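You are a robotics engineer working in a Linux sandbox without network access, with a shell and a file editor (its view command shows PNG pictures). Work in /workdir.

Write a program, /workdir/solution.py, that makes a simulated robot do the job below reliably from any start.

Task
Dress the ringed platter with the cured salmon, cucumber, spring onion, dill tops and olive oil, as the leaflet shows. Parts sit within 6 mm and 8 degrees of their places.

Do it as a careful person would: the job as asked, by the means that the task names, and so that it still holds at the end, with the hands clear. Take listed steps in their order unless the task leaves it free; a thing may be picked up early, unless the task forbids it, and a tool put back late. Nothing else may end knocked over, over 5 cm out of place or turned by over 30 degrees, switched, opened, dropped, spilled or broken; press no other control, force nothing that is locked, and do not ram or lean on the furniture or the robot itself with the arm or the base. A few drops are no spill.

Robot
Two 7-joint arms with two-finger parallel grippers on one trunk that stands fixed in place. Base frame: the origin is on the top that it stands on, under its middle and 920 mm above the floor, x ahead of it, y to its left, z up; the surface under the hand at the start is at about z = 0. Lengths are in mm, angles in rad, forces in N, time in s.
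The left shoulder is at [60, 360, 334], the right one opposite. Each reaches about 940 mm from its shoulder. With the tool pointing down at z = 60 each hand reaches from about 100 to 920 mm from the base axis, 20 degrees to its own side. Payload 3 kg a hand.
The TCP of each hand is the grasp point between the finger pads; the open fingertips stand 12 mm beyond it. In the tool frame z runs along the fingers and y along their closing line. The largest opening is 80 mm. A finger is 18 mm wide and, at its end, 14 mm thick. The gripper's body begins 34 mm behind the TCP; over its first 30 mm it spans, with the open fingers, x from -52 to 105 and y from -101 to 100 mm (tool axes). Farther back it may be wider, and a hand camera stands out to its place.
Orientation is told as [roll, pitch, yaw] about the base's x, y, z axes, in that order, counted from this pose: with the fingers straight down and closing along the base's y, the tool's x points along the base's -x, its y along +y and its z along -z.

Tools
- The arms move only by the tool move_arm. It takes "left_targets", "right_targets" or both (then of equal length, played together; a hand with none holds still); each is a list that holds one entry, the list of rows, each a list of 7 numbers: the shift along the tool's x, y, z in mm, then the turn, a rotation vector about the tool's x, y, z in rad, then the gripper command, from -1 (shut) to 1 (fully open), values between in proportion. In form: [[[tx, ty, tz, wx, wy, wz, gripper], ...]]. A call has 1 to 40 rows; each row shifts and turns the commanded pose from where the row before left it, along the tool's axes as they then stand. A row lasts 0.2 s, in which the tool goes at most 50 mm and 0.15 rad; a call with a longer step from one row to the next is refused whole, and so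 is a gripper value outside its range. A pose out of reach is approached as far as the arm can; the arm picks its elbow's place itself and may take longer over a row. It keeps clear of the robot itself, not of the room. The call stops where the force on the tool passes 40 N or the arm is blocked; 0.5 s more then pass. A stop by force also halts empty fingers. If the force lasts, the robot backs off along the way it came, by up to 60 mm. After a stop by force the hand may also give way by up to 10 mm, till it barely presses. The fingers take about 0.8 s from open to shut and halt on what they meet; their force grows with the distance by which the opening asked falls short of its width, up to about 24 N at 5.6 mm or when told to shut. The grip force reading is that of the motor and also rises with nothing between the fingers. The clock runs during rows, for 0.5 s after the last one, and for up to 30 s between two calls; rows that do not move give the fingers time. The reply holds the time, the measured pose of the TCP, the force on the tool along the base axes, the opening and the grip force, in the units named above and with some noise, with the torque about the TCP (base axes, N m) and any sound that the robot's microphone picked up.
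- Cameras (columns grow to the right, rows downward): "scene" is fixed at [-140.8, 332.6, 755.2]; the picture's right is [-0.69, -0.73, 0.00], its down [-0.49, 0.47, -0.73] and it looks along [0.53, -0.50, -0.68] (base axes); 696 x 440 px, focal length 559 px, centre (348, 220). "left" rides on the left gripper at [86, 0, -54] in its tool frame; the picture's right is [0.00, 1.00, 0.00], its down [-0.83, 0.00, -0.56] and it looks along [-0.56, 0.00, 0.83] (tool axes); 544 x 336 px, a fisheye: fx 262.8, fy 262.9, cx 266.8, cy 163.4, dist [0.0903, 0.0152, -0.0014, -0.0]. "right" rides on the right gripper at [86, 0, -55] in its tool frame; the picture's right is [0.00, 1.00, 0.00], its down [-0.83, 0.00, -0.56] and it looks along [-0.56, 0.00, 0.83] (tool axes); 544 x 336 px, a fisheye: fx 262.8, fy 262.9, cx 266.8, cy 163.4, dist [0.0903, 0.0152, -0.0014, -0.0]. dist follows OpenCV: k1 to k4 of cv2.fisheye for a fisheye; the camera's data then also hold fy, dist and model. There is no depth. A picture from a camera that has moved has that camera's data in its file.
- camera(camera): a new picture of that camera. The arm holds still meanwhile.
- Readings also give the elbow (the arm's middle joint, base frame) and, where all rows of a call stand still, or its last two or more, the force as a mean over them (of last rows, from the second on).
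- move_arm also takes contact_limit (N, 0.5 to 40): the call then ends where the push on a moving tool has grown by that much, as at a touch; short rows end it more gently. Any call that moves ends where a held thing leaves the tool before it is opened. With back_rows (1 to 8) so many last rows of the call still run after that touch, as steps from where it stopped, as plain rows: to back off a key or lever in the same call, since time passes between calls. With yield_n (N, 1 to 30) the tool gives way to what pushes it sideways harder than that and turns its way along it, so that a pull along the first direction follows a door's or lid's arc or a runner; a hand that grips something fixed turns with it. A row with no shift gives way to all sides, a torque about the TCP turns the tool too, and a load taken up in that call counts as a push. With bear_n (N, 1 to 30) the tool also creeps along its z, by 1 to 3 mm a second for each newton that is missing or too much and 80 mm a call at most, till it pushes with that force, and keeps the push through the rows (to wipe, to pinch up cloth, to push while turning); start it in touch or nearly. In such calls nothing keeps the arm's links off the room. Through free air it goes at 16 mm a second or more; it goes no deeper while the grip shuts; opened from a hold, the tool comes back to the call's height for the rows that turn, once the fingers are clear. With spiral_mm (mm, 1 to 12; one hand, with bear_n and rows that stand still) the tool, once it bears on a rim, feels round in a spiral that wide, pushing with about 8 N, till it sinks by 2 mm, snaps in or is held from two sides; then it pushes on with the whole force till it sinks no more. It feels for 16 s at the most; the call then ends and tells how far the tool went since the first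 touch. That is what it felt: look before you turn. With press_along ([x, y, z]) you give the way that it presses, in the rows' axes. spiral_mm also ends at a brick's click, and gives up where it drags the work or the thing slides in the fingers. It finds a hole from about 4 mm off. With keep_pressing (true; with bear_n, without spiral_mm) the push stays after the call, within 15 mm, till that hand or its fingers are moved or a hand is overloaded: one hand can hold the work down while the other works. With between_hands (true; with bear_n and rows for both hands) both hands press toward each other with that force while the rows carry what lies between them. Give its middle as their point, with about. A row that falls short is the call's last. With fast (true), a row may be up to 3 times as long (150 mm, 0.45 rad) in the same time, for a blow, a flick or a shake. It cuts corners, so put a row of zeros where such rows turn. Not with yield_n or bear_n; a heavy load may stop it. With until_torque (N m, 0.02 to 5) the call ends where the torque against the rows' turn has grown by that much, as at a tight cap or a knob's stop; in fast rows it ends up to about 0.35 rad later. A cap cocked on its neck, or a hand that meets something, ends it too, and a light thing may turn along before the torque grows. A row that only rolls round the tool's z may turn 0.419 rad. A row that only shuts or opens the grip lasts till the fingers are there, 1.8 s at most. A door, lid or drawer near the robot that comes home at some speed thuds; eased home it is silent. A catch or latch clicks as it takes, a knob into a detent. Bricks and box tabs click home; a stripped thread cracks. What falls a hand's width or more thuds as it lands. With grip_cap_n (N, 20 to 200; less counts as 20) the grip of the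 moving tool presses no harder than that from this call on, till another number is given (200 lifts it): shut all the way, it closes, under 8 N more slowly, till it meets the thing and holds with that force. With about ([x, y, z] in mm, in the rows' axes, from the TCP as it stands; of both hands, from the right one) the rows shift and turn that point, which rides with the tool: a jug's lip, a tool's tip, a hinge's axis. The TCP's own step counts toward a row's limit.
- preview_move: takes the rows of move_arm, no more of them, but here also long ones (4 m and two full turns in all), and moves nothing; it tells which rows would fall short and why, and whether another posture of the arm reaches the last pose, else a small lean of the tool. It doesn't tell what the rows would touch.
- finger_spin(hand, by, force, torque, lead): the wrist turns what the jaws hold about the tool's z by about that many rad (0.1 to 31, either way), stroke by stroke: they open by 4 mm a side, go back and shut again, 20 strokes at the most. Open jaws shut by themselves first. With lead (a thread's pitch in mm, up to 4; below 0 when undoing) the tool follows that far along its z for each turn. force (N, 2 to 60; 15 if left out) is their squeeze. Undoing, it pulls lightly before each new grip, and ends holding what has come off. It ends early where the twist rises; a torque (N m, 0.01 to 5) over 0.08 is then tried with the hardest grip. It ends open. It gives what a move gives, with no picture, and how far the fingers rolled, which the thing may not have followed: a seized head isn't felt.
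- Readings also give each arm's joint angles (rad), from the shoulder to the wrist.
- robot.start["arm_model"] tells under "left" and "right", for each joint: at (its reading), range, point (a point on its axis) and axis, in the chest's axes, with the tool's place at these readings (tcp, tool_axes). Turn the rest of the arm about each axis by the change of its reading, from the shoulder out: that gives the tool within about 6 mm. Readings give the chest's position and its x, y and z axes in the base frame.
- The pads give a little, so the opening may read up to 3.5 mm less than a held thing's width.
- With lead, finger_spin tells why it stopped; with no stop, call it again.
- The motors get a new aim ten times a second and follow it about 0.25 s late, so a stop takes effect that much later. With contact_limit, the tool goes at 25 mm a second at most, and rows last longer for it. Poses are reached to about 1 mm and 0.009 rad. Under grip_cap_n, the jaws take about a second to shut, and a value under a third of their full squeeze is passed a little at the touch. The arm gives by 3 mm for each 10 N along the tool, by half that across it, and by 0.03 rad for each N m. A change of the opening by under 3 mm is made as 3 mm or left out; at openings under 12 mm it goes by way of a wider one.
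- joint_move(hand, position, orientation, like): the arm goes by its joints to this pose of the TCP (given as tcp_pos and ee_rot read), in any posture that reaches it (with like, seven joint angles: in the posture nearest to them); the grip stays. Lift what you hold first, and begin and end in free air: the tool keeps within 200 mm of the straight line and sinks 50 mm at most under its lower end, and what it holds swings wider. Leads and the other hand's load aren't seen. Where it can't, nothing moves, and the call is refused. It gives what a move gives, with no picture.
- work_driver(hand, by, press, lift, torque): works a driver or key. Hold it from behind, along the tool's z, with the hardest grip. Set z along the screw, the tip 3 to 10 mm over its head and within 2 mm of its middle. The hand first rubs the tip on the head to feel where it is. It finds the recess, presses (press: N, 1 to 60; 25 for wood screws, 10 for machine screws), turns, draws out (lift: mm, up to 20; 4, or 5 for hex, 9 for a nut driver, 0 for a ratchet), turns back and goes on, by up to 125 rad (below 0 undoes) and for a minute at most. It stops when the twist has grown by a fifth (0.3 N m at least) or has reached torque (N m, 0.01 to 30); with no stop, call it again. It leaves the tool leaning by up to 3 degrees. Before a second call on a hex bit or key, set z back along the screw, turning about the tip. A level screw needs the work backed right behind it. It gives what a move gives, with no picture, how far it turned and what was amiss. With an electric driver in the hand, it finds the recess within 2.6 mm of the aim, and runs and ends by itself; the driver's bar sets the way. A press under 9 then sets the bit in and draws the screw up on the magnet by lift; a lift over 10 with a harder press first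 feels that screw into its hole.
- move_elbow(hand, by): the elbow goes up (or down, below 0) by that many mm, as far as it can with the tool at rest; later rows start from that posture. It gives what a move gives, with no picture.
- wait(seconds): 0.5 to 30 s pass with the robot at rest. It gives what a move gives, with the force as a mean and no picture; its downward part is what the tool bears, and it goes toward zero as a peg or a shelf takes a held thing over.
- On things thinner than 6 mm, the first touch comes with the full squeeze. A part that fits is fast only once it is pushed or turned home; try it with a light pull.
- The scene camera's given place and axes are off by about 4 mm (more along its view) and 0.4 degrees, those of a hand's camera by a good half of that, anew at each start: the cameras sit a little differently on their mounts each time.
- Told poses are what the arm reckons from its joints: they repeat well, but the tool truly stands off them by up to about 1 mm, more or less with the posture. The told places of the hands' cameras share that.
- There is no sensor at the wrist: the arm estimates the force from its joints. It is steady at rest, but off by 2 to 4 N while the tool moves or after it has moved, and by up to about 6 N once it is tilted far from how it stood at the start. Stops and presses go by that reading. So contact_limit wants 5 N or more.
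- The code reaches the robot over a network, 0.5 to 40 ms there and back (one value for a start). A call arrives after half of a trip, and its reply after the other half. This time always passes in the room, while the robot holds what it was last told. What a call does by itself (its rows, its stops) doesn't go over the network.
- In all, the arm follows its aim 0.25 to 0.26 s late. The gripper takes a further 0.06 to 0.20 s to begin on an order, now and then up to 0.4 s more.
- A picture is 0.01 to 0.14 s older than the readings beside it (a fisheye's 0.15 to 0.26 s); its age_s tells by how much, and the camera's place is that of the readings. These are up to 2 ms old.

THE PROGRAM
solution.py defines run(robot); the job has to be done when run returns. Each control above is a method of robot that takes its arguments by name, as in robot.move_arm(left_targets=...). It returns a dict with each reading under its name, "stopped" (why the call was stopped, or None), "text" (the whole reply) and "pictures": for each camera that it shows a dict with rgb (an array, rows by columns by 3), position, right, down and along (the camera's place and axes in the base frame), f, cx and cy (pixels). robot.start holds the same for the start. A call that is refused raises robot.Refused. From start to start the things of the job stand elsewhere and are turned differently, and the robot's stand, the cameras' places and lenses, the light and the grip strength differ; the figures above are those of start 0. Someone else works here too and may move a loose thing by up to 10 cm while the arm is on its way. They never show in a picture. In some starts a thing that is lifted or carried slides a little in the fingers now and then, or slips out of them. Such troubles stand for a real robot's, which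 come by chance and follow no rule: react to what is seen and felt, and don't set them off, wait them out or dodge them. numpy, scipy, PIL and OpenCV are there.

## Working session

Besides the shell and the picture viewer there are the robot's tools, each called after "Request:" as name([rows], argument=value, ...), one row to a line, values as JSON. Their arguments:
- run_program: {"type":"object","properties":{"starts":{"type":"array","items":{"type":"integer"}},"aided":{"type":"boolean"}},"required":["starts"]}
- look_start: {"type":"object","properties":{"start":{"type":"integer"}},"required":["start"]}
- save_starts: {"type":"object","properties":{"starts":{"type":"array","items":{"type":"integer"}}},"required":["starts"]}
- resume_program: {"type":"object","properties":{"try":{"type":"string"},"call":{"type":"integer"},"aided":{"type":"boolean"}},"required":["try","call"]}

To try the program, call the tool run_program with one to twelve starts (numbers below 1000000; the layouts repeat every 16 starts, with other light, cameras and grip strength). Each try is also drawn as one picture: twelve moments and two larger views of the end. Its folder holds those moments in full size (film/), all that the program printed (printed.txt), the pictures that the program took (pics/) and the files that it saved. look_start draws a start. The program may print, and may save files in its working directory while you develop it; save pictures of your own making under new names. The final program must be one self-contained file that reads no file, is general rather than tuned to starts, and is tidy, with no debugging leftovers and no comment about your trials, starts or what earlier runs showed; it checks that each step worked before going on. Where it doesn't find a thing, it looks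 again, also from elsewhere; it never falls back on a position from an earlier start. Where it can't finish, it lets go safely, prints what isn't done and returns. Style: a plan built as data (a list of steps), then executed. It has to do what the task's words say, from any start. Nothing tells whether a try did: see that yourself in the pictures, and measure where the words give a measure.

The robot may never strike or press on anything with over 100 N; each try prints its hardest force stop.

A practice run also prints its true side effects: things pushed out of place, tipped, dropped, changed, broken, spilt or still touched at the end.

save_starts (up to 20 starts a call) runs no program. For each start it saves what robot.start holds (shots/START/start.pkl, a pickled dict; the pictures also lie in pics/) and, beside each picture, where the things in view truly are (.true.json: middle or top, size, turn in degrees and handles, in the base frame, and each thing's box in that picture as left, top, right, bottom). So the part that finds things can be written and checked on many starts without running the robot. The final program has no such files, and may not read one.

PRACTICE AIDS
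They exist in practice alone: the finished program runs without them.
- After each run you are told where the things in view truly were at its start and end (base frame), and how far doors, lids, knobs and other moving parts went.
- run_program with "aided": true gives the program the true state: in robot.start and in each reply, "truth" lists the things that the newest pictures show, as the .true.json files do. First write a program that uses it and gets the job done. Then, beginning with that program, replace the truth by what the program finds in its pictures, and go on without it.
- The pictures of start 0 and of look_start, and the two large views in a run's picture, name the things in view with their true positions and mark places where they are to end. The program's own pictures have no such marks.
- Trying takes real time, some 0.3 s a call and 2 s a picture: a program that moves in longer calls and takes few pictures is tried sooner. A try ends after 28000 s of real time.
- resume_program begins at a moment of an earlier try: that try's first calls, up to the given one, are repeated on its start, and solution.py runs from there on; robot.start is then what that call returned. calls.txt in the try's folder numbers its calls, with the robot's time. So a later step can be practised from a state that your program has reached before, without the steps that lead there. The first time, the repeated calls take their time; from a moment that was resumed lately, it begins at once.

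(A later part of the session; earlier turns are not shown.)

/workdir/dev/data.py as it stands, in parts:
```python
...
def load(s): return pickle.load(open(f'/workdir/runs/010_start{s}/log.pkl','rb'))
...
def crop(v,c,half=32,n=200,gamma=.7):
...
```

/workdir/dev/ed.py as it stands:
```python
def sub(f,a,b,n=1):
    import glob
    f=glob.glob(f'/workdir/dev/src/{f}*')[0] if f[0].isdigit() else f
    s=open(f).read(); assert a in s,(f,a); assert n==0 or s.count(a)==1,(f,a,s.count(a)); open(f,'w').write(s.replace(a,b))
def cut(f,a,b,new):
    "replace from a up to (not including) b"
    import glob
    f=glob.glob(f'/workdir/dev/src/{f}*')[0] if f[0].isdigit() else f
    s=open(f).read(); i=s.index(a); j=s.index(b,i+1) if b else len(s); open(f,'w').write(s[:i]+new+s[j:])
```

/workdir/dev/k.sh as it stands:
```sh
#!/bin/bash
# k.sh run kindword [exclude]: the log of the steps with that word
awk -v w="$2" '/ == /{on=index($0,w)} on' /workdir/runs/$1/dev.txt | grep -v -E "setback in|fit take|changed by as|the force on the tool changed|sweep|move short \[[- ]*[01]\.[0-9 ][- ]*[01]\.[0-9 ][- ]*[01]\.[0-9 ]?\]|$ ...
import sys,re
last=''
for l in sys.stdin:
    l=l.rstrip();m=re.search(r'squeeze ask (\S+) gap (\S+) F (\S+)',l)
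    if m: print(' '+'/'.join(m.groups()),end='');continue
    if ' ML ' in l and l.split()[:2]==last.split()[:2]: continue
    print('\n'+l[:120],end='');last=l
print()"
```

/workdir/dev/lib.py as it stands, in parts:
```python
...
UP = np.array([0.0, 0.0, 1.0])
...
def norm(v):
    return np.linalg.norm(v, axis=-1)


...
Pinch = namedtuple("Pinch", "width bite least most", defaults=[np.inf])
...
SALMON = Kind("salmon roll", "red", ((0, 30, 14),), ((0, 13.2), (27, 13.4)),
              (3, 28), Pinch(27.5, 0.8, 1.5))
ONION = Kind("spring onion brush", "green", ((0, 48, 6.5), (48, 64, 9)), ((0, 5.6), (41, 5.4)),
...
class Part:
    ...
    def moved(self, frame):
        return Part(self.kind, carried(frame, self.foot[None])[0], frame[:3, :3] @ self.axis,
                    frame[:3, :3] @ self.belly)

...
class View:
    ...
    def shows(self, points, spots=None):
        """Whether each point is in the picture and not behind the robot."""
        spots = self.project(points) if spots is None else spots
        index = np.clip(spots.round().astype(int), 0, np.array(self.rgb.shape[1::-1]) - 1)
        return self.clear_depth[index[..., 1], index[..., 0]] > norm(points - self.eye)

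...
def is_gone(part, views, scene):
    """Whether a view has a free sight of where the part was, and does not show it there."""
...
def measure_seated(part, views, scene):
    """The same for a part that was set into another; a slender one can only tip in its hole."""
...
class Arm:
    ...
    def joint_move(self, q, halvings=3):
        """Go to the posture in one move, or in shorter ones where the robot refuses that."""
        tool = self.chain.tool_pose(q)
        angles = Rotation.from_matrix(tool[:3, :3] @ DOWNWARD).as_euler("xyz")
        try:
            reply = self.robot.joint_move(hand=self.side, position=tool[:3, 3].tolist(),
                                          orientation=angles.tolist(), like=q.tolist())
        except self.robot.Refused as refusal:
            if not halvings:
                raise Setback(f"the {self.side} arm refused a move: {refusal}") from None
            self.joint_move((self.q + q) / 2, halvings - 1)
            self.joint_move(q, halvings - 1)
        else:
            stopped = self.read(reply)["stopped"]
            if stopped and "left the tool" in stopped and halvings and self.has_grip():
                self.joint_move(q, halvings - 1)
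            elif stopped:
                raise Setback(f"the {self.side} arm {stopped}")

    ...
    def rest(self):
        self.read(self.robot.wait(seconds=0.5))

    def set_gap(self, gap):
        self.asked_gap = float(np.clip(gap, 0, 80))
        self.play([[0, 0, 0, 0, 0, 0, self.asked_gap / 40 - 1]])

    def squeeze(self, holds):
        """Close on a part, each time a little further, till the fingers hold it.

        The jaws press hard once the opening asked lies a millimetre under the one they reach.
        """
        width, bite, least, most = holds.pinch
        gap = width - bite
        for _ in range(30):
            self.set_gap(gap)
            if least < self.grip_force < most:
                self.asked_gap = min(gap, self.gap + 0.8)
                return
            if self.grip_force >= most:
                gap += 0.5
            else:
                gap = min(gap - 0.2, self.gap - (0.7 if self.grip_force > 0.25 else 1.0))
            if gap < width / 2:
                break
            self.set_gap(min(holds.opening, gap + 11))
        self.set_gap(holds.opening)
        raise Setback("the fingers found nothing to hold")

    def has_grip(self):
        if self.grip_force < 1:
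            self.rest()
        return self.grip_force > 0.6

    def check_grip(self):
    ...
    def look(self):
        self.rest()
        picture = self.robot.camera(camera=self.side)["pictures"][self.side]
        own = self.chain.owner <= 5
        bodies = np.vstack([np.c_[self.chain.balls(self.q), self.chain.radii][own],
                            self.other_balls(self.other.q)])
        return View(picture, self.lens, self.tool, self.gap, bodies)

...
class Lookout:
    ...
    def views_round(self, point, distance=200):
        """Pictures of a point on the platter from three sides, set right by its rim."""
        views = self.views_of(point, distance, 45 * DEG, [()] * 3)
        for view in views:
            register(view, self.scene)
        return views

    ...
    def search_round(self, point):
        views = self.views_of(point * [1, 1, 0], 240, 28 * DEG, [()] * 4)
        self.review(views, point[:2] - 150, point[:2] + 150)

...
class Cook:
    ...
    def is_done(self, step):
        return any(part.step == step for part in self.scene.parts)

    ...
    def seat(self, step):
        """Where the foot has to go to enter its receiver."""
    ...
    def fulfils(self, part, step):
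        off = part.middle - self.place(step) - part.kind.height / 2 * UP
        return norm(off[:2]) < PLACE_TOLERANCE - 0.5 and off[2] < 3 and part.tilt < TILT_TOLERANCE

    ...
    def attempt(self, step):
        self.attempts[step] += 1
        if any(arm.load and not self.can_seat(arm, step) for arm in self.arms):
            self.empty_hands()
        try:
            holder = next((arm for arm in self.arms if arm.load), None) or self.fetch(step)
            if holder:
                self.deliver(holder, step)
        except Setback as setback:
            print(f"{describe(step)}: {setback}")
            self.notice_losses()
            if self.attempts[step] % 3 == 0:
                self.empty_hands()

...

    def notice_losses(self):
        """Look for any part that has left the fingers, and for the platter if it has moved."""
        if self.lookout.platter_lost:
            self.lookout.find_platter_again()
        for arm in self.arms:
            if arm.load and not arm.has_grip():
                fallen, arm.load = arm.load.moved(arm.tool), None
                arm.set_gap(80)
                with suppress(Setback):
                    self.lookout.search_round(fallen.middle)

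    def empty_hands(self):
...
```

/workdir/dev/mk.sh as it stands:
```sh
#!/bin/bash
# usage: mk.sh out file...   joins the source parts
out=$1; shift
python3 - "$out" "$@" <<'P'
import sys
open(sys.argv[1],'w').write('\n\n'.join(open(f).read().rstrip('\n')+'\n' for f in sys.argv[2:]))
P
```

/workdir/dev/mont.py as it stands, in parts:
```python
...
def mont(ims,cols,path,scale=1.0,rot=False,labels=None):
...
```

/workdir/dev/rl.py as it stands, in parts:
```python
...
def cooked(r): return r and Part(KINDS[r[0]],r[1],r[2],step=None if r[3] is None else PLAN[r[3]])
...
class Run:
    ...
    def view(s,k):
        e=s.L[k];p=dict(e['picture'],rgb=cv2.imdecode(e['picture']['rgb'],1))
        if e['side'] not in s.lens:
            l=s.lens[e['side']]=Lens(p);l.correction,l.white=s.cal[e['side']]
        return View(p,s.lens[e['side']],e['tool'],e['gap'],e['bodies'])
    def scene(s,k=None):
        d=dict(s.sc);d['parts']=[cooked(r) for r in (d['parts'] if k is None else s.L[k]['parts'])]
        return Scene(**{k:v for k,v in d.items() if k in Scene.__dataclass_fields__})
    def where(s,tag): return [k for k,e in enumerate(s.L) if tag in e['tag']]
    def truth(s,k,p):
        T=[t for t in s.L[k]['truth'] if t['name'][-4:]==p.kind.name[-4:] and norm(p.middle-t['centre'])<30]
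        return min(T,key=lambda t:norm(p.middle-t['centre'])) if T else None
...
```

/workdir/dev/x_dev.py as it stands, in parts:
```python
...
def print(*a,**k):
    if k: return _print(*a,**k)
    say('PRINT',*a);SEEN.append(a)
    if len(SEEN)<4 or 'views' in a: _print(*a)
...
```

```bash
cd /workdir/dev; export OMP_NUM_THREADS=1; cat data.py | head -40; cat mont.py; cat > t46.py <<'E'
from rl import *
r=Run('037_start99');ims=[];labs=[]
for k in range(158,196):
    e=r.L[k];T=[t for t in e['truth'] if 'dill' in t['name']]
    v=r.view(k)
    T=[t for t in T if norm(v.eye-t['centre'])<260 and v.shows(np.array([t['centre']],float))[0]]
    if T:
        t=min(T,key=lambda t:norm(v.eye-t['centre']));ims.append(crop(v,np.array(t['centre'],float),48,300)[0]);labs.append(f"{k} {norm(v.eye-t['centre']):.0f}")
print(t)
mont(ims[:20],5,'../v/a.png',labels=labs[:20])
E
python3 t46.py
```

```text
import pickle,numpy as np
RUNS=[16,18,19,22,23,24,25,27,28,30]
def load(s): return pickle.load(open(f'/workdir/runs/010_start{s}/log.pkl','rb'))
import lib
def views(s):
    L,T=load(s);lens={}
    for e in L:
        lens.setdefault(e['side'],lib.Lens(e['picture']))
        e['v']=lib.View(e['picture'],lens[e['side']],e['tool'],e['gap'],e['bodies'])
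    return L,T,lens
def ready(s):
    L,T,lens=views(s)
    P=np.array([t for t in T if 'platter' in t['name']][0]['centre'])
    V=[e['v'] for e in L if e['tag'] in ('survey','cal')]
    m,r=lib.fit_rim(V,P,list(lens.values()))
    for l in lens.values(): l.white=lib.platter_white([v for v in V if v.lens is l],m)
    return L,T,m
import cv2
def crop(v,c,half=32,n=200,gamma=.7):
    "upright virtual picture centred on c"
    d=lib.unit(c-v.eye);r=lib.unit(np.cross(d,lib.UP));u=np.cross(d,r)
    a,b=np.meshgrid(np.linspace(-half,half,n),np.linspace(-half,half,n))
    uv=v.project(c+a[...,None]*r+b[...,None]*u).astype(np.float32)
    im=cv2.remap(v.rgb,uv[...,0],uv[...,1],cv2.INTER_CUBIC)
    im=(255*np.clip(im/v.lens.white*.8,0,1)**gamma).astype(np.uint8)
    def to(p):
        q=p-v.eye;q=q*(np.linalg.norm(c-v.eye)/(q@d))[...,None]
        return np.stack([q@r,q@u],-1)/(2*half)*(n-1)+(n-1)/2
    return im,to
def scene_of(s):
    L,T,m=ready(s);sc=lib.Scene(platter=lib.pose(m),columns=[np.array([60,360.]),np.array([60,-360.])])
    sv=[e['v'] for e in L if e['tag']=='survey'];V=[e['v'] for e in L if isinstance(e['tag'],str)]
    for d in lib.find_discs(sv):
        if lib.norm(d-m)>150:
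            c,r=lib.fit_rim(sv,d);sc.plates.append((c[:2],r,lib.PLATE_TOP))
    sc.leaflet=lib.find_leaflet(sv,m)
    W=[e['v'] for e in L if e['tag'] in('survey','sweep')]
    sc.rack=lib.find_rack(W,sc);lib.map_surfaces(W,sc)
    return L,T,sc,V
def compare(parts,T,only=None):
import sys,cv2,numpy as np
def mont(ims,cols,path,scale=1.0,rot=False,labels=None):
    ims=[cv2.resize(np.ascontiguousarray(i[::-1,::-1] if rot else i),None,fx=scale,fy=scale,interpolation=cv2.INTER_CUBIC if scale>=1 else cv2.INTER_AREA) for i in ims]
    h=max(i.shape[0] for i in ims); w=max(i.shape[1] for i in ims)
    rows=(len(ims)+cols-1)//cols; W=np.zeros((h*rows,w*cols,3),np.uint8)
    for k,i in enumerate(ims):
        if labels: cv2.putText(i,str(labels[k]),(3,14),0,0.45,(255,255,0),1,cv2.LINE_AA)
        W[h*(k//cols):h*(k//cols)+i.shape[0],w*(k%cols):w*(k%cols)+i.shape[1]]=i
    cv2.imwrite(path,W[...,::-1])
{'name': 'dill top', 'centre': [308.0, -69.0, 54.0], 'size': [30.0, 32.0, 72.0], 'yaw': -111.0, 'tilt': 6, 'foot_top_z': [16.0, 91.0]}
```

View /workdir/v/a.png

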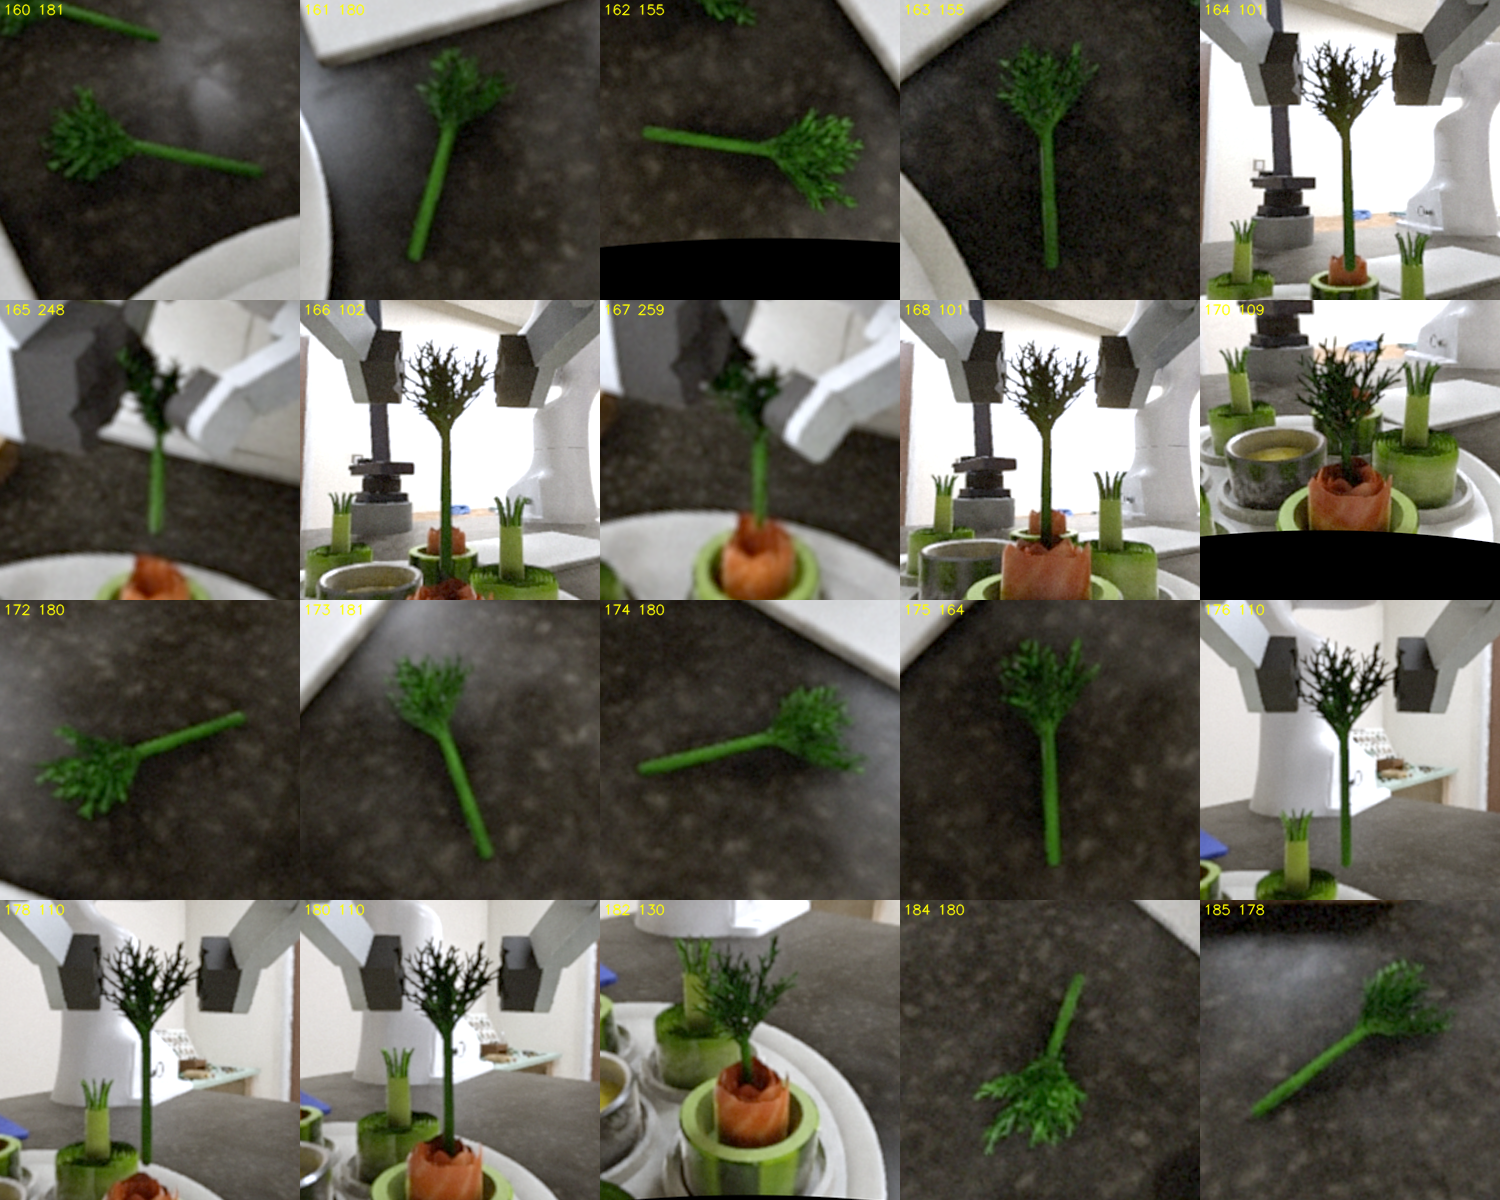

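```bash
cd /workdir/dev; export OMP_NUM_THREADS=1; python3 -c "import mujoco" 2>&1 | tail -1; python3 s.py 034 | grep -oE "T[0-9]+\[[^]]*\].* -> T[0-9]+" | sed -E 's/\[.*-> /-/' | tr '\n' ' '; echo; cat > t47.py <<'E'
from rl import *
import re
for d in sorted(glob.glob('/workdir/runs/037_*/log.pkl')):
    r=Run(d.split('/')[-2]);o=[]
    for l in open(r.dir+'/dev.txt'):
        m=re.search(r'v(\d+) before d T(\d+)',l)
        if m: k,T=int(m[1]),int(m[2])
        m=re.search(r'v(\d+) release \w+ side (\S+) .* belly (\S+) spin (\S+)',l)
        if m and 'k' in dir() and int(m[1])==k:
            p=cooked(r.L[k]['parts'][-1]);t=r.truth(k+1,p) or r.truth(k,p)
            if t: o.append(f"T{T}>{t['tilt']} b{m[3]} d{(t['yaw']-int(m[2])-int(m[4])+180)%360-180:.0f}")
    print(r.dir[-3:],' | '.join(o))
E
python3 t47.py; grep -n "" ../runs/037_start99/calls.txt | sed -n 1,3p | cut -c1-300; grep -E " v(107|108|110|112|114) " ../runs/037_start99/dev.txt | cut -c1-200
```

```text
T1-T2 T1-T2 T0-T1 T5-T8 T1-T2 T3-T5 T1-T5 T0-T2 T3-T8 T1-T7 T2-T8 T1-T5 T2-T4 T4-T9 T5-T8 T1-T7 T0-T2 T1-T3 T1-T8 T1-T6 T1-T3 T1-T3 T4-T7 T2-T3 T4-T4 T1-T6 T1-T3 T1-T7 
100 T4>8 b-178 d0 | T1>2 b-179 d0 | T2>3 b-178 d0
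102 T3>3 b-177 d0 | T1>2 b-180 d1 | T2>3 b-178 d0
103 T2>3 b-179 d0 | T2>9 b1 d-1 | T2>4 b-178 d0
105 T2>5 b-177 d0 | T1>3 b-161 d0 | T1>3 b-179 d0
107 T2>3 b-180 d0 | T2>5 b180 d0 | T9>8 b-180 d0
108 T2>3 b-177 d0 | T2>8 b-176 d0 | T3>7 b-179 d0
109 T2>2 b-174 d0 | T2>3 b-179 d0 | T2>4 b-178 d0
110 T3>6 b-176 d0 | T3>4 b-177 d0 | T1>4 b-178 d0
111 T3>6 b-178 d0 | T4>8 b-177 d1
t96 T2>4 b-178 d0 | T2>4 b-179 d0 | T1>4 b-176 d0
t98 T2>4 b-179 d0 | T4>5 b-179 d0 | T5>9 b-180 d1
t99 T1>2 b-178 d0 | T3>6 b180 d0 | T1>2 b-180 d0
1:1 3.2 s joint_move
2:2 5.2 s joint_move
3:3 6.2 s wait
   629 v107 inspect roll [ 316.6 -367.    23. ] t0 | err [ 0.6  0.  -0. ] T0 n 16
   629 v107 plan right Seat cost 4.1 lean 36 axis 36 h 34 off 0 w 27.5
   638 v108  fit take moved [-0.2  0.  -0. ] 0 deg a0.91 roll [ 316.4 -366.9   23. ] t0 | err [ 0.4  0.1 -0. ] T0
   642 v108 move short [0.8 0.  0.9] F 0.0
   646 v108   STOP move_arm row 1 (right hand): the held thing left the tool; the commanded 
   646 v108 squeeze ask 26.7 gap 26.3 F 0.5
   648 v108 squeeze ask 25.6 gap 25.7 F 0.9
   650 v108 squeeze ask 25.0 gap 25.0 F 0.8
   651 v108 squeeze ask 24.3 gap 24.4 F 1.6
   652 v108   STOP move_arm row 2 (right hand): the held thing left the tool; the commanded 
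   658 v108   setback in travel no clear way for the left arm
   658 v108   setback in travel no clear way for the left arm
   658 v108   setback in travel no clear way for the left arm
   658 v108   setback in travel_to_any no clear way for the left arm
   658 v108   setback in travel no clear way for the left arm
   658 v108   setback in travel no clear way for the left arm
   658 v108   setback in travel no clear way for the left arm
   658 v108   setback in travel_to_any no clear way for the left arm
   658 v108   setback in travel no clear way for the left arm
   695 v110  fit measure_load moved [ 1.8 -1.9  0.5] 0 deg a0.56 roll [314.2 -68.4  88.3] t0 | err [ 2.2 -1.4  0.3] T0 [-0.   0.2 -0.3] [-0.5  0.2  0. ]
   700 v112  fit measure_load moved [ 0.3 -0.4 -0.4] 0 deg a0.58 roll [312.3 -66.6  57.3] t1 | err [ 2.3 -1.6 -0.7] T0 [ 0.1  0.3 -0.4] [-0.4  0.2 -0.1]
   705 v112 move short [ 0.1 -0.5 -0.9] F 1.1
   714 v114  fit measure_seated moved [-3.9  2.8 -0. ] 0 deg a0.64 roll [312.3 -63.4  34.5] t0 | err [-2.7  1.6  1.5] T0 [ 0.   0.3 -0. ] [-0.4  0.2  0.1]
   714 v114 == the salmon roll on ring 5
```

```bash
cd /workdir; awk '$2>638 && $2<660 || $2>698 && $2<715' runs/037_start99/calls.txt | tr '\n' ';'; grep -E " v(98|104|118|124) " runs/037_start99/dev.txt | cut -c1-100;  awk '$2>738 && $2<760' runs/037_start99/calls.txt | tr '\n' ';'; ls runs/037_start99; cat > solution.py <<'E'
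def run(robot):
    print(robot.start["text"][:900])
E
```

```text
478 639.6 s move_arm;479 641.4 s move_arm;480 642.1 s move_arm;481 643.9 s move_arm;482 644.6 s move_arm;483 645.8 s move_arm;484 646.5 s move_arm;485 647.6 s move_arm;486 648.6 s move_arm;487 649.5 s move_arm;488 650.4 s move_arm;489 651.4 s move_arm;490 652.0 s move_arm;491 654.5 s move_arm;492 655.2 s move_arm;493 658.0 s joint_move;502 699.0 s wait;503 699.0 s camera;504 700.1 s wait;505 700.1 s camera;506 701.0 s move_arm;507 702.5 s move_arm;508 703.2 s move_arm;509 704.0 s move_arm;510 704.7 s move_arm;511 705.4 s move_arm;512 706.3 s move_arm;513 707.2 s move_arm;514 710.0 s move_arm;515 710.7 s move_arm;516 711.8 s move_arm;517 712.9 s wait;518 712.9 s camera;519 714.0 s wait;520 714.0 s camera;   575 v98  fit take moved [-0.9 -0.2  0. ] 0 deg a0.88 roll [ 480.6 -318.    15. ] t0 | err [-0.4 -
   582 v98 squeeze ask 26.7 gap 25.5 F 1.5
   584 v98 squeeze ask 24.8 gap 25.2 F 2.7
   588 v98 move short [0.4 0.9 0.2] F 2.0
   616 v104  fit measure_seated moved [ 0.7 -1.1 -0. ] 0 deg a0.66 roll [ 417.6 -124.9   33.4] t0 | 
   616 v104 == the salmon roll on ring 3
   742 v118  fit take moved [1.4 0.7 0. ] 0 deg a0.88 roll [ 235.5 -405.8   23. ] t0 | err [0.5 1.2 
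   749 v118 move short [0.2 0.5 0.7] F 0.0
   750 v118   STOP move_arm row 1 (right hand): the held thing left the tool; the commanded 
   750 v118 squeeze ask 26.7 gap 26.0 F 2.5
   754 v118 move short [ 0.7 -0.5 -0.3] F 2.5
   782 v124  fit measure_seated moved [-0.7 -1.6 -0. ] 0 deg a0.59 roll [ 315.  -184.8   33.6] t0 | 
   782 v124 == the spring onion brush on ring 2
533 741.3 s joint_move;534 742.3 s wait;535 742.4 s camera;536 743.5 s move_arm;537 746.0 s move_arm;538 746.7 s move_arm;539 748.5 s move_arm;540 749.2 s move_arm;541 750.4 s move_arm;542 753.1 s move_arm;543 753.8 s move_arm;544 756.6 s joint_move;545 759.2 s joint_move;calls.txt
dev.txt
film
film.png
log.pkl
log_070.pkl
log_140.pkl
pics
printed.txt
solution.py
```

Request:
resume_program(try="037_start99", call=490)

```text
start 99: the program ran to its end; ended at 652 s after 0 calls; force stops 0; side effects: bites roll2 broken; bites roll2 is still touched; picture: runs/038_start99/film.png
truly, at the start (base frame, mm): ringed platter middle [346.0, -125.0, 7.0], turned -90.0 degrees; cucumber cup middle [424.0, 61.0, 13.0], turned 153.0 degrees; salmon roll middle [481.0, -317.0, 15.0], turned -171.0 degrees; dill top middle [588.0, 167.0, 6.0], turned -166.0 degrees; cucumber ribbon curl middle [432.0, 153.0, 14.0], turned -95.0 degrees; spring onion brush middle [495.0, 138.0, 37.0], turned -90.0 degrees; cucumber cup middle [212.0, 95.0, 21.0], turned -65.0 degrees; salmon roll middle [235.0, -407.0, 23.0], turned 20.0 degrees; dill top middle [359.0, 98.0, 6.0], turned -152.0 degrees; cucumber ribbon curl middle [313.0, 158.0, 19.0], turned -178.0 degrees; spring onion brush middle [495.0, 74.0, 37.0], turned -90.0 degrees; cucumber cup middle [212.0, 31.0, 21.0], turned -40.0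 degrees; salmon roll middle [316.0, -367.0, 23.0], turned -130.0 degrees; dill top middle [356.0, 30.0, 6.0], turned -147.0 degrees; cucumber ribbon curl middle [175.0, -90.0, 14.0], turned -85.0 degrees; spring onion brush middle [495.0, 10.0, 37.0], turned -90.0 degrees
truly, at the end (base frame, mm): ringed platter middle [346.0, -125.0, 7.0], turned -90.0 degrees; cucumber cup middle [416.0, -124.0, 22.0], turned 177.0 degrees; salmon roll middle [417.0, -124.0, 33.0], turned -158.0 degrees; dill top middle [588.0, 167.0, 6.0], turned -166.0 degrees; cucumber ribbon curl middle [381.0, -183.0, 23.0], turned -101.0 degrees; spring onion brush middle [495.0, 138.0, 37.0], turned -90.0 degrees; cucumber cup middle [313.0, -183.0, 22.0], turned -116.0 degrees; salmon roll middle [235.0, -407.0, 23.0], turned 20.0 degrees; dill top middle [359.0, 98.0, 6.0], turned -152.0 degrees; cucumber ribbon curl middle [279.0, -124.0, 23.0], turned 43.0 degrees; spring onion brush middle [495.0, 74.0, 37.0], turned -90.0 degrees; cucumber cup middle [312.0, -66.0, 22.0], turned -26.0 degrees; salmon roll middle [316.0, -367.0, 28.0], turned -127.0 degrees; dill top middle [356.0, 30.0, 6.0], turned -147.0 degrees; cucumber ribbon curl middle [380.0, -65.0, 23.0], turned -136.0 degrees; spring onion brush middle [495.0, 10.0, 37.0], turned -90.0 degrees
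time: 652.0
left_tcp_pos: [334.8, 642.0, 455.8]
left_ee_rot: [-0.003, -0.04, 0.799]
left_ft_force: [0.4, -2.3, -0.1]
left_moment: [0.11, 0.06, -0.04]
left_finger_gap: 80.1
left_grip_force: 0.2
left_joint angles: [-0.808, -0.552, 0.007, 2.302, 0.007, 1.351, -0.005]
left_elbow: [-5.1, 290.9, 645.9]
right_tcp_pos: [316.6, -366.7, 47.2]
right_ee_rot: [-0.002, 0.627, -0.201]
right_ft_force: [1.4, 0.2, 0.2]
right_moment: [-0.18, -0.01, -0.04]
right_finger_gap: 24.4
right_grip_force: 1.5
right_joint angles: [-0.049, 0.211, -0.016, 2.726, 0.112, 0.829, 0.035]
right_elbow: [207.1, -368.0, 625.9]
right joints allow a turn about the tool's z of: [2.094, -3.84]
chest position: [0.1, 0.0, 334.1]
chest axes: [[1.0, 0.0001, 0.0], [-0.0001, 1.0, 0.0], [0.0, 0.0, 1.0]]
stopped in row 2 (right hand): the held thing left the tool; the commanded pose is now the measured one
```

Request:
resume_program(try="037_start99", call=543)

```text
start 99: the program ran to its end; ended at 754 s after 0 calls; force stops 0; side effects: bites roll2 broken; bites roll1 is still touched; picture: runs/039_start99/film.png
truly, at the start (base frame, mm): ringed platter middle [346.0, -125.0, 7.0], turned -90.0 degrees; cucumber cup middle [424.0, 61.0, 13.0], turned 153.0 degrees; salmon roll middle [481.0, -317.0, 15.0], turned -171.0 degrees; dill top middle [588.0, 167.0, 6.0], turned -166.0 degrees; cucumber ribbon curl middle [432.0, 153.0, 14.0], turned -95.0 degrees; spring onion brush middle [495.0, 138.0, 37.0], turned -90.0 degrees; cucumber cup middle [212.0, 95.0, 21.0], turned -65.0 degrees; salmon roll middle [235.0, -407.0, 23.0], turned 20.0 degrees; dill top middle [359.0, 98.0, 6.0], turned -152.0 degrees; cucumber ribbon curl middle [313.0, 158.0, 19.0], turned -178.0 degrees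; spring onion brush middle [495.0, 74.0, 37.0], turned -90.0 degrees; cucumber cup middle [212.0, 31.0, 21.0], turned -40.0 degrees; salmon roll middle [316.0, -367.0, 23.0], turned -130.0 degrees; dill top middle [356.0, 30.0, 6.0], turned -147.0 degrees; cucumber ribbon curl middle [175.0, -90.0, 14.0], turned -85.0 degrees; spring onion brush middle [495.0, 10.0, 37.0], turned -90.0 degrees
truly, at the end (base frame, mm): ringed platter middle [346.0, -125.0, 7.0], turned -90.0 degrees; cucumber cup middle [416.0, -124.0, 22.0], turned 177.0 degrees; salmon roll middle [417.0, -124.0, 33.0], turned -158.0 degrees; dill top middle [588.0, 167.0, 6.0], turned -166.0 degrees; cucumber ribbon curl middle [381.0, -183.0, 23.0], turned -101.0 degrees; spring onion brush middle [495.0, 138.0, 37.0], turned -90.0 degrees; cucumber cup middle [313.0, -183.0, 22.0], turned -116.0 degrees; salmon roll middle [234.0, -407.0, 77.0], turned 20.0 degrees; dill top middle [359.0, 98.0, 6.0], turned -152.0 degrees; cucumber ribbon curl middle [279.0, -124.0, 23.0], turned 43.0 degrees; spring onion brush middle [495.0, 74.0, 37.0], turned -90.0 degrees; cucumber cup middle [313.0, -65.0, 22.0], turned -27.0 degrees; salmon roll middle [315.0, -65.0, 33.0], turned -76.0 degrees; dill top middle [356.0, 30.0, 6.0], turned -147.0 degrees; cucumber ribbon curl middle [380.0, -65.0, 23.0], turned -136.0 degrees; spring onion brush middle [495.0, 10.0, 37.0], turned -90.0 degrees
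time: 753.8
left_tcp_pos: [334.6, 642.6, 456.3]
left_ee_rot: [0.0, -0.04, 0.799]
left_ft_force: [-0.8, -2.8, -1.1]
left_moment: [0.17, -0.17, -0.15]
left_finger_gap: 80.1
left_grip_force: 0.2
left_joint angles: [-0.808, -0.55, 0.005, 2.299, 0.003, 1.353, -0.003]
left_elbow: [-5.1, 290.9, 646.9]
right_tcp_pos: [232.3, -409.0, 96.5]
right_ee_rot: [0.0, -0.211, -2.431]
right_ft_force: [0.1, 0.4, -0.6]
right_moment: [-0.12, 0.0, -0.09]
right_finger_gap: 26.0
right_grip_force: 2.5
right_joint angles: [-0.148, 0.122, 0.195, 2.801, 2.752, -0.417, -0.291]
right_elbow: [180.1, -362.0, 637.9]
right joints allow a turn about the tool's z of: [1.92, 0.0]
chest position: [0.1, 0.0, 334.1]
chest axes: [[1.0, 0.0, 0.0], [0.0, 1.0, 0.0], [0.0, 0.0, 1.0]]
```

Request:
resume_program(try="037_start99", call=483)

```text
start 99: the program ran to its end; ended at 646 s after 0 calls; force stops 0; side effects: bites roll2 broken; picture: runs/040_start99/film.png
truly, at the start (base frame, mm): ringed platter middle [346.0, -125.0, 7.0], turned -90.0 degrees; cucumber cup middle [424.0, 61.0, 13.0], turned 153.0 degrees; salmon roll middle [481.0, -317.0, 15.0], turned -171.0 degrees; dill top middle [588.0, 167.0, 6.0], turned -166.0 degrees; cucumber ribbon curl middle [432.0, 153.0, 14.0], turned -95.0 degrees; spring onion brush middle [495.0, 138.0, 37.0], turned -90.0 degrees; cucumber cup middle [212.0, 95.0, 21.0], turned -65.0 degrees; salmon roll middle [235.0, -407.0, 23.0], turned 20.0 degrees; dill top middle [359.0, 98.0, 6.0], turned -152.0 degrees; cucumber ribbon curl middle [313.0, 158.0, 19.0], turned -178.0 degrees; spring onion brush middle [495.0, 74.0, 37.0], turned -90.0 degrees; cucumber cup middle [212.0, 31.0, 21.0], turned -40.0 degrees; salmon roll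 middle [316.0, -367.0, 23.0], turned -130.0 degrees; dill top middle [356.0, 30.0, 6.0], turned -147.0 degrees; cucumber ribbon curl middle [175.0, -90.0, 14.0], turned -85.0 degrees; spring onion brush middle [495.0, 10.0, 37.0], turned -90.0 degrees
truly, at the end (base frame, mm): ringed platter middle [346.0, -125.0, 7.0], turned -90.0 degrees; cucumber cup middle [416.0, -124.0, 22.0], turned 177.0 degrees; salmon roll middle [417.0, -124.0, 33.0], turned -158.0 degrees; dill top middle [588.0, 167.0, 6.0], turned -166.0 degrees; cucumber ribbon curl middle [381.0, -183.0, 23.0], turned -101.0 degrees; spring onion brush middle [495.0, 138.0, 37.0], turned -90.0 degrees; cucumber cup middle [313.0, -183.0, 22.0], turned -116.0 degrees; salmon roll middle [235.0, -407.0, 23.0], turned 20.0 degrees; dill top middle [359.0, 98.0, 6.0], turned -152.0 degrees; cucumber ribbon curl middle [279.0, -124.0, 23.0], turned 43.0 degrees; spring onion brush middle [495.0, 74.0, 37.0], turned -90.0 degrees; cucumber cup middle [312.0, -66.0, 22.0], turned -26.0 degrees; salmon roll middle [316.0, -367.0, 23.0], turned -128.0 degrees; dill top middle [356.0, 30.0, 6.0], turned -147.0 degrees; cucumber ribbon curl middle [380.0, -65.0, 23.0], turned -136.0 degrees; spring onion brush middle [495.0, 10.0, 37.0], turned -90.0 degrees
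time: 645.8
left_tcp_pos: [334.8, 642.0, 455.8]
left_ee_rot: [-0.003, -0.04, 0.799]
left_ft_force: [0.3, -2.7, -0.3]
left_mean force: [0.34, -2.58, -0.37]
left_moment: [0.16, 0.05, -0.04]
left_finger_gap: 80.1
left_grip_force: 0.1
left_joint angles: [-0.808, -0.552, 0.007, 2.302, 0.007, 1.351, -0.005]
left_elbow: [-4.8, 291.0, 646.0]
right_tcp_pos: [316.6, -366.7, 42.0]
right_ee_rot: [-0.001, 0.626, -0.201]
right_ft_force: [1.0, 0.6, 0.6]
right_mean force: [1.06, 0.54, 0.95]
right_moment: [-0.19, -0.06, 0.02]
right_finger_gap: 26.3
right_grip_force: 1.2
right_joint angles: [-0.049, 0.23, -0.014, 2.721, 0.113, 0.817, 0.033]
right_elbow: [212.0, -369.0, 623.1]
right joints allow a turn about the tool's z of: [2.094, -3.84]
chest position: [0.1, 0.0, 334.1]
chest axes: [[1.0, 0.0, 0.0], [0.0, 1.0, 0.0], [0.0, 0.0, 1.0]]
stopped in row 1 (right hand): the held thing left the tool; the comman
```

```bash
cd /workdir; grep -l -i broken runs/*/printed.txt 2>/dev/null | head; for f in runs/03[467]*/dev.txt; do awk -v f=$f '/ == /{on=index($0,"salmon")} on&&/ plan /{printf " |%s:", substr($4,1,1)} on&&/STOP.*left the tool/{l=$1} on&&/squeeze ask/{printf " %s/%s/%s%s",$5,$7,$9,(l==$1?"L":"")} END{print "  " substr(f,6,12)}' $f; done
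```

```text
 |l: 26.7/26.4/2.9 |r: 26.7/27.1/1.1 26.4/26.6/1.4 25.9/26.4/2.2 |r: 26.7/26.4/2.7L  034_start65/
 |r: 26.7/25.8/2.8 |r: 26.7/26.9/1.4 26.2/26.5/2.3 |l: 26.7/27.2/1.7 |l: 26.7/26.5/2.3L  034_start66/
 |r: 26.7/25.7/2.3 |r: 26.7/26.9/2.1 |l: 26.7/26.9/1.5L 26.2/26.1/2.0  034_start67/
 |r: 26.7/26.0/3.5 |r: 26.7/27.4/1.8 |r: 26.7/27.2/1.6 |r: 26.7/26.8/0.7L 26.1/26.4/1.3 25.7/25.8/1.0 25.1/25.6/1.6  034_start68/
 |r: 26.7/27.0/1.9 |l: 26.7/27.0/1.9 |l: 26.7/26.8/1.6  034_start69/
 |r: 26.7/25.5/3.3 |r: 26.7/25.8/2.9L |l: 26.7/26.9/1.5 26.2/26.2/1.8 |r: 26.7/26.9/2.0  034_start71/
 |r: 26.7/26.7/0.9 26.0/26.1/1.9 |l: 26.7/25.8/3.6L |r: 26.7/27.0/1.9 |r: 26.7/25.8/3.1L  034_start73/
 |r: 26.7/26.9/1.5 26.2/26.5/2.2 |r: 26.7/27.0/1.1 26.3/26.7/1.8 |r: 26.7/25.1/4.1L |r: 26.7/26.8/0.2L 25.8/26.0/1.0 25.3/25.5/0.9 24.8/25.1/1.4 24.4/24.8/1.5 24.1/24.4/2.4  034_start75/
 |r: 26.7/27.0/1.7 |l: |r: 26.7/27.0/1.5 26.3/26.2/1.5L 25.5/26.0/3.7 |l: 26.7/25.8/3.8  034_start76/
 |r: 26.7/27.3/1.7 |r: 26.7/27.3/2.0 |l: 26.7/27.3/2.3  034_start77/
 |r: 26.7/26.3/2.3L |r: 26.7/26.9/1.6 |l: 26.7/26.9/0.7 26.2/26.3/1.2 25.6/25.9/1.4 25.2/25.5/2.2  034_start79/
 |r: 26.7/27.0/2.1 |l: 30.2/30.0/0.0 29.0/28.9/7.0L |l: 30.2/30.0/0.1 29.0/29.2/0.7 28.5/28.9/2.6 |l: 26.7/27.0/2.4 |r: 26.7/26.3/2.1L  036_start80/
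 |l: 26.7/27.1/0.2L 26.1/26.4/1.3 25.7/25.7/1.6 |l: 26.7/27.1/1.4 26.4/26.4/2.0  036_start81/
 |r: 26.7/27.2/1.8 |r: 26.7/22.5/13.7L |r: 26.7/22.7/14.2L |l: 26.7/26.8/7.5 |l: 26.7/27.2/1.3 26.5/27.0/1.3 26.3/26.8/2.5  036_start82/
 |r: |r: 26.7/26.8/1.7 |r: |r: 26.7/26.5/3.7 |r: 26.7/26.3/2.3L  036_start84/
 |r: 26.7/26.6/1.7L |l: 26.7/26.6/1.9L |l: 26.7/26.2/2.6L  036_start85/
 |r: 26.7/25.6/4.1 |r: 26.7/26.8/1.7 |r: 26.7/26.4/3.1  036_start86/
 |r: 26.7/27.0/0.1 26.0/26.0/0.0 25.0/23.4/4.2 |r: 26.7/26.8/1.7L |l: 26.7/26.8/1.6 |r: 26.7/26.4/1.3 25.7/25.8/1.9  036_start87/
 |r: 26.7/26.3/2.7L |r: 26.7/25.9/2.9L |r: 26.7/27.0/2.3  036_start88/
 |r: 26.7/27.0/1.0 26.3/26.6/1.0 25.9/26.2/1.7 |l: |r: 26.7/27.0/1.7L |r: 26.7/27.0/1.5 26.3/26.6/1.7 |l: 26.7/27.0/2.0  036_start89/
 |r: 26.7/26.7/2.1L |l: 26.7/26.0/3.0L |r: 26.7/26.0/2.6L  036_start90/
 |r: 26.7/26.1/1.9L |r: 26.7/26.7/1.4 26.0/26.1/1.2 25.4/25.7/1.4 25.0/25.7/2.7 |l: 26.7/26.7/1.2L 26.0/26.4/1.3 25.7/25.7/2.3  036_start93/
 |r: 26.7/25.1/2.6 |l: 26.7/26.0/2.5L |r: 26.7/26.8/2.4 |r: 26.7/25.9/2.9L  036_start94/
 |r: 26.7/26.9/0.6 26.2/26.5/1.2 25.8/26.3/1.5 25.6/25.9/1.6 |r: 26.7/25.5/2.9 |r: 26.7/26.9/0.9 26.2/26.7/2.3  037_start100
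 |r: 26.7/27.0/0.9 26.3/26.2/2.0 |r: 26.7/27.0/1.2 26.3/26.6/1.6 |r: 26.7/27.0/0.7 26.3/26.6/1.3 25.9/26.2/2.3  037_start102
 |r: 26.7/25.6/2.2L |r: 26.7/27.4/1.7 |l: 26.7/27.0/1.8 |r: 26.7/25.6/2.9  037_start103
 |r: 26.7/26.9/1.8 |l: 26.7/26.1/2.3L |r: 26.7/27.0/1.7 |r: 26.7/26.7/1.9  037_start105
 |r: 26.7/25.6/2.5 |r: 26.7/25.8/2.7L |r: 26.7/26.0/2.8L |r: 26.7/26.9/1.2 26.2/26.2/1.9  037_start107
 |r: 26.7/27.3/1.8 |l: |r: 26.7/27.7/1.6 |l: 26.7/27.3/1.4 26.5/26.5/1.1 25.8/26.5/1.3 25.6/26.1/1.6  037_start108
 |r: 26.7/26.9/1.5 26.2/25.4/2.5L |r: 26.7/26.9/2.0 |l: 26.7/26.9/1.7  037_start109
 |r: 26.7/25.2/17.9 |r: 26.7/26.9/0.0 25.9/24.4/4.9 |l: |r: 26.7/26.9/1.3 26.2/26.3/1.5 25.6/26.3/2.0 |r: 26.7/26.9/1.4 26.2/26.6/2.0 |r: 26.7/27.2/1.0 26.5/26.6/1.5 25.9/26.0/1.2 25.3/25.8/1.5 25.1/25.5/1.5 24.8/25.2/1.9  037_start110
 |r: 26.7/22.6/12.0L |r: 26.7/25.4/17.7 |r: 26.7/25.7/18.8 |r: 26.7/26.9/7.0  037_start111
 |r: 26.7/27.0/2.3 |l: 30.2/30.0/0.4 29.3/30.0/2.3 |l: 26.7/27.2/2.3 |l: 26.7/27.2/1.2 26.5/27.0/2.7  037_start96/
 |r: 26.7/25.5/2.4 |r: 26.7/25.3/3.5 |r: 26.7/26.1/2.6L |r: 26.7/26.9/1.6L  037_start98/
 |r: 26.7/25.5/1.5 24.8/25.2/2.7 |r: 26.7/26.3/0.5L 25.6/25.7/0.9 25.0/25.0/0.8 24.3/24.4/1.6 |r: 26.7/26.0/2.5L  037_start99/
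```

```bash
cd /workdir/dev; export OMP_NUM_THREADS=1; cat > /tmp/e.py <<'E'
from ed import *
sub('30','Pinch(27.5, 0.8, 1.5))','Pinch(28.0, 0.4, 1.5, 6.0))')
sub('60','for _ in range(30):\n            self.set_gap(gap)','for _ in range(40):\n            self.set_gap(gap)')
sub('60','(0.7 if self.grip_force > 0.25 else 1.0)','(0.55 if self.grip_force > 0.25 else 0.75)')
sub('60','''        if self.grip_force < 1:
            self.rest()
        return self.grip_force > 0.6
''','''        """Whether the load is felt in the fingers, or at least seen there."""
        if self.grip_force < 1:
            self.rest()
        return (self.grip_force > 0.6
                or not is_gone(self.load.moved(self.tool), [self.look()], self.scene))
''')
sub('60','if stopped and "left the tool" in stopped and halvings and self.has_grip():','if "left the tool" in str(stopped) and halvings and self.load and self.has_grip():')
sub('85','self.notice_losses()','self.notice_losses(step)')
sub('85','def notice_losses(self):','def notice_losses(self, step):')
sub('85','''                    self.lookout.search_round(fallen.middle)
''','''                    if not self.has_fallen_into_place(step):
                        self.lookout.search_round(fallen.middle)

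    def has_fallen_into_place(self, step):
        part = Part(step.kind, self.seat(step).foot, UP, step=step)
        views = self.lookout.views_round(part.middle)
        if measure_seated(part, views, self.scene) and self.fulfils(part, step):
            self.scene.parts.append(part)
        return self.is_done(step)
''')
E
PYTHONPATH=. python3 /tmp/e.py; ./mk.sh lib.py src/*.py
cat > t48.py <<'E'
"does the holder's camera tell whether the load is there?"
from rl import *
import collections
R=collections.defaultdict(list)
for d in sorted(glob.glob('/workdir/runs/037_*/log.pkl')):
    r=Run(d.split('/')[-2]);last=None
    for k,e in enumerate(r.L):
        a=e['arms'][e['side']]
        if a['load'] and last is None:
            last=(e['side'],cooked(a['load']));sc=r.scene(k);R[last[1].kind.name,'held'].append(int(is_gone(last[1].moved(a['tool']),[r.view(k)],sc)))
            j=max(i for i in r.where('take') if i<k);R[last[1].kind.name,'empty at take'].append(int(is_gone(last[1].moved(r.L[j]['tool']),[r.view(j)],sc)))
        elif last and not a['load'] and e['side']==last[0]:
            R[last[1].kind.name,'empty after'].append(int(is_gone(last[1].moved(a['tool']),[r.view(k)],r.scene(k))));last=None
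for k,v in sorted(R.items()): print(k,sum(v),'gone of',len(v))
E
python3 t48.py; for s in 100:oil 102:cup 108:salmon 110:oil 110:salmon 111:curl; do ./k.sh 037_start${s%:*} ${s#*:} " ML | MS " | grep -B4 -E "met some|nothing|refused|stopped" | cut -c1-150; done
```

```text
('cucumber cup', 'empty after') 36 gone of 36
('cucumber cup', 'empty at take') 34 gone of 36
('cucumber cup', 'held') 0 gone of 36
('cucumber curl', 'empty after') 33 gone of 36
('cucumber curl', 'empty at take') 35 gone of 36
('cucumber curl', 'held') 0 gone of 36
('dill top', 'empty after') 35 gone of 35
('dill top', 'empty at take') 1 gone of 35
('dill top', 'held') 3 gone of 35
('olive oil dish', 'empty after') 12 gone of 12
('olive oil dish', 'empty at take') 12 gone of 12
('olive oil dish', 'held') 2 gone of 12
('salmon roll', 'empty after') 33 gone of 36
('salmon roll', 'empty at take') 34 gone of 36
('salmon roll', 'held') 0 gone of 36
('spring onion brush', 'empty after') 34 gone of 36
('spring onion brush', 'empty at take') 32 gone of 36
('spring onion brush', 'held') 0 gone of 36
v22 == the olive oil dish on the middle ring
v25 inspect dish [459.4 -323.5 13.5] t0
v25 plan right Seat cost 0.0 lean 6 axis 6 h 22 off 0 w 48.0
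v26 move short [-0. -0.1 17.3] F 0.3
v26 P the middle ring: the fingers met something on their way to the olive oil dish
v32 == the cucumber cup on ring 1
v35 inspect cup [192.1 -296. 13. ] t0 | err [-0.9 -0. 0. ] T0
v35 plan right Seat cost 1.5 lean -12 axis -12 h 24 off 0 w 46.0
v36 move short [0.8 -0. 2.3] F 0.1
v36 P ring 1: the fingers met something on their way to the cucumber cup
--
v59 MS [-0.2 -0.2 -0. ] 0 deg a0.62 cup [315.2 -261.5 22.7] t0 | err [0.2 -0.5 0.7] T0
v59 == the cucumber cup on ring 5
v62 inspect cup [192.2 -295.7 13. ] t0 | err [-0.8 0.3 0. ] T0
v62 plan right Seat cost 1.3 lean -12 axis -12 h 24 off 0 w 46.0
v62 P ring 5: the right arm refused a move: it found no way there; nothing moved
v62 == the cucumber cup on ring 5
v65 inspect cup [192.1 -296.2 13. ] t0 | err [-0.9 -0.2 0. ] T0
v65 plan right Seat cost 1.3 lean -12 axis -12 h 24 off 0 w 46.0
v65 P ring 5: the right arm refused a move: it found no way there; nothing moved
v65 == the cucumber cup on ring 5
v68 inspect cup [192. -296. 13.] t0 | err [-1. 0. -0.] T0
v68 plan right Seat cost 1.2 lean -12 axis -12 h 24 off 0 w 46.0
v68 P ring 5: the right arm refused a move: it found no way there; nothing moved
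v68 == the cucumber cup on ring 5
v71 inspect cup [192.1 -296.1 13. ] t0 | err [-0.9 -0.1 0. ] T0
v71 plan right Seat cost 1.3 lean -12 axis -12 h 24 off 0 w 46.0
v71 P ring 5: the right arm refused a move: it found no way there; nothing moved
v71 == the cucumber cup on ring 5
v74 inspect cup [192.1 -296.5 13. ] t0 | err [-0.9 -0.5 0. ] T0
v74 plan right Seat cost 1.6 lean -12 axis -12 h 21 off 0 w 46.0
v75 move short [1.3 0.5 3.9] F 0.1
v75 P ring 5: the fingers met something on their way to the cucumber cup
v102 == the salmon roll on ring 3
v105 inspect roll [170.2 -268.3 15. ] t0 | err [-0.8 -0.3 -0. ] T0
v105 plan left Seat cost 3.8 lean -18 axis -18 h 34 off 4 w 27.5
v106 move short [0.6 1.5 6.7] F 0.0
v106 P ring 3: the fingers met something on their way to the salmon roll

v22 == the olive oil dish on the middle ring
v25 inspect dish [511.2 -130.4 13.5] t0
v25 plan right Seat cost 0.0 lean 0 axis 0 h 22 off 0 w 48.0 32.9/33.0/0.1 32.0/31.9/0.0 30.9/31.1/0.0 30.1/30.0/0.2 29.0/29.1/0.0 28.1/28.0/0.0 27.0/
v26 P the middle ring: the fingers found nothing to hold
v117 == the salmon roll on ring 3
v120 inspect roll [170.4 -334.8 15. ] t0 | err [-0.6 0.2 0. ] T0
v120 plan left StopoverTrue cost 11.8 lean 54 axis 54 h 23 off 8 w 27.5
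v121 move short [-0.1 0.5 5.6] F 0.2
v121 P ring 3: the fingers met something on their way to the salmon roll
v72 == the cucumber curl on ring 4
v75 inspect curl [180. -173. 13.5] t0 | err [-0. -0. -0.5] T0
v75 plan right Seat cost 1.1 lean -6 axis -6 h 23 off 0 w 44.5 40.7/42.5/3.7
v76 STOP joint_move ght hand): the held thing left the tool; the commanded pose is n
v76 P ring 4: the right arm stopped (right hand): the held thing left the tool; the commanded pose is now the measured o
```

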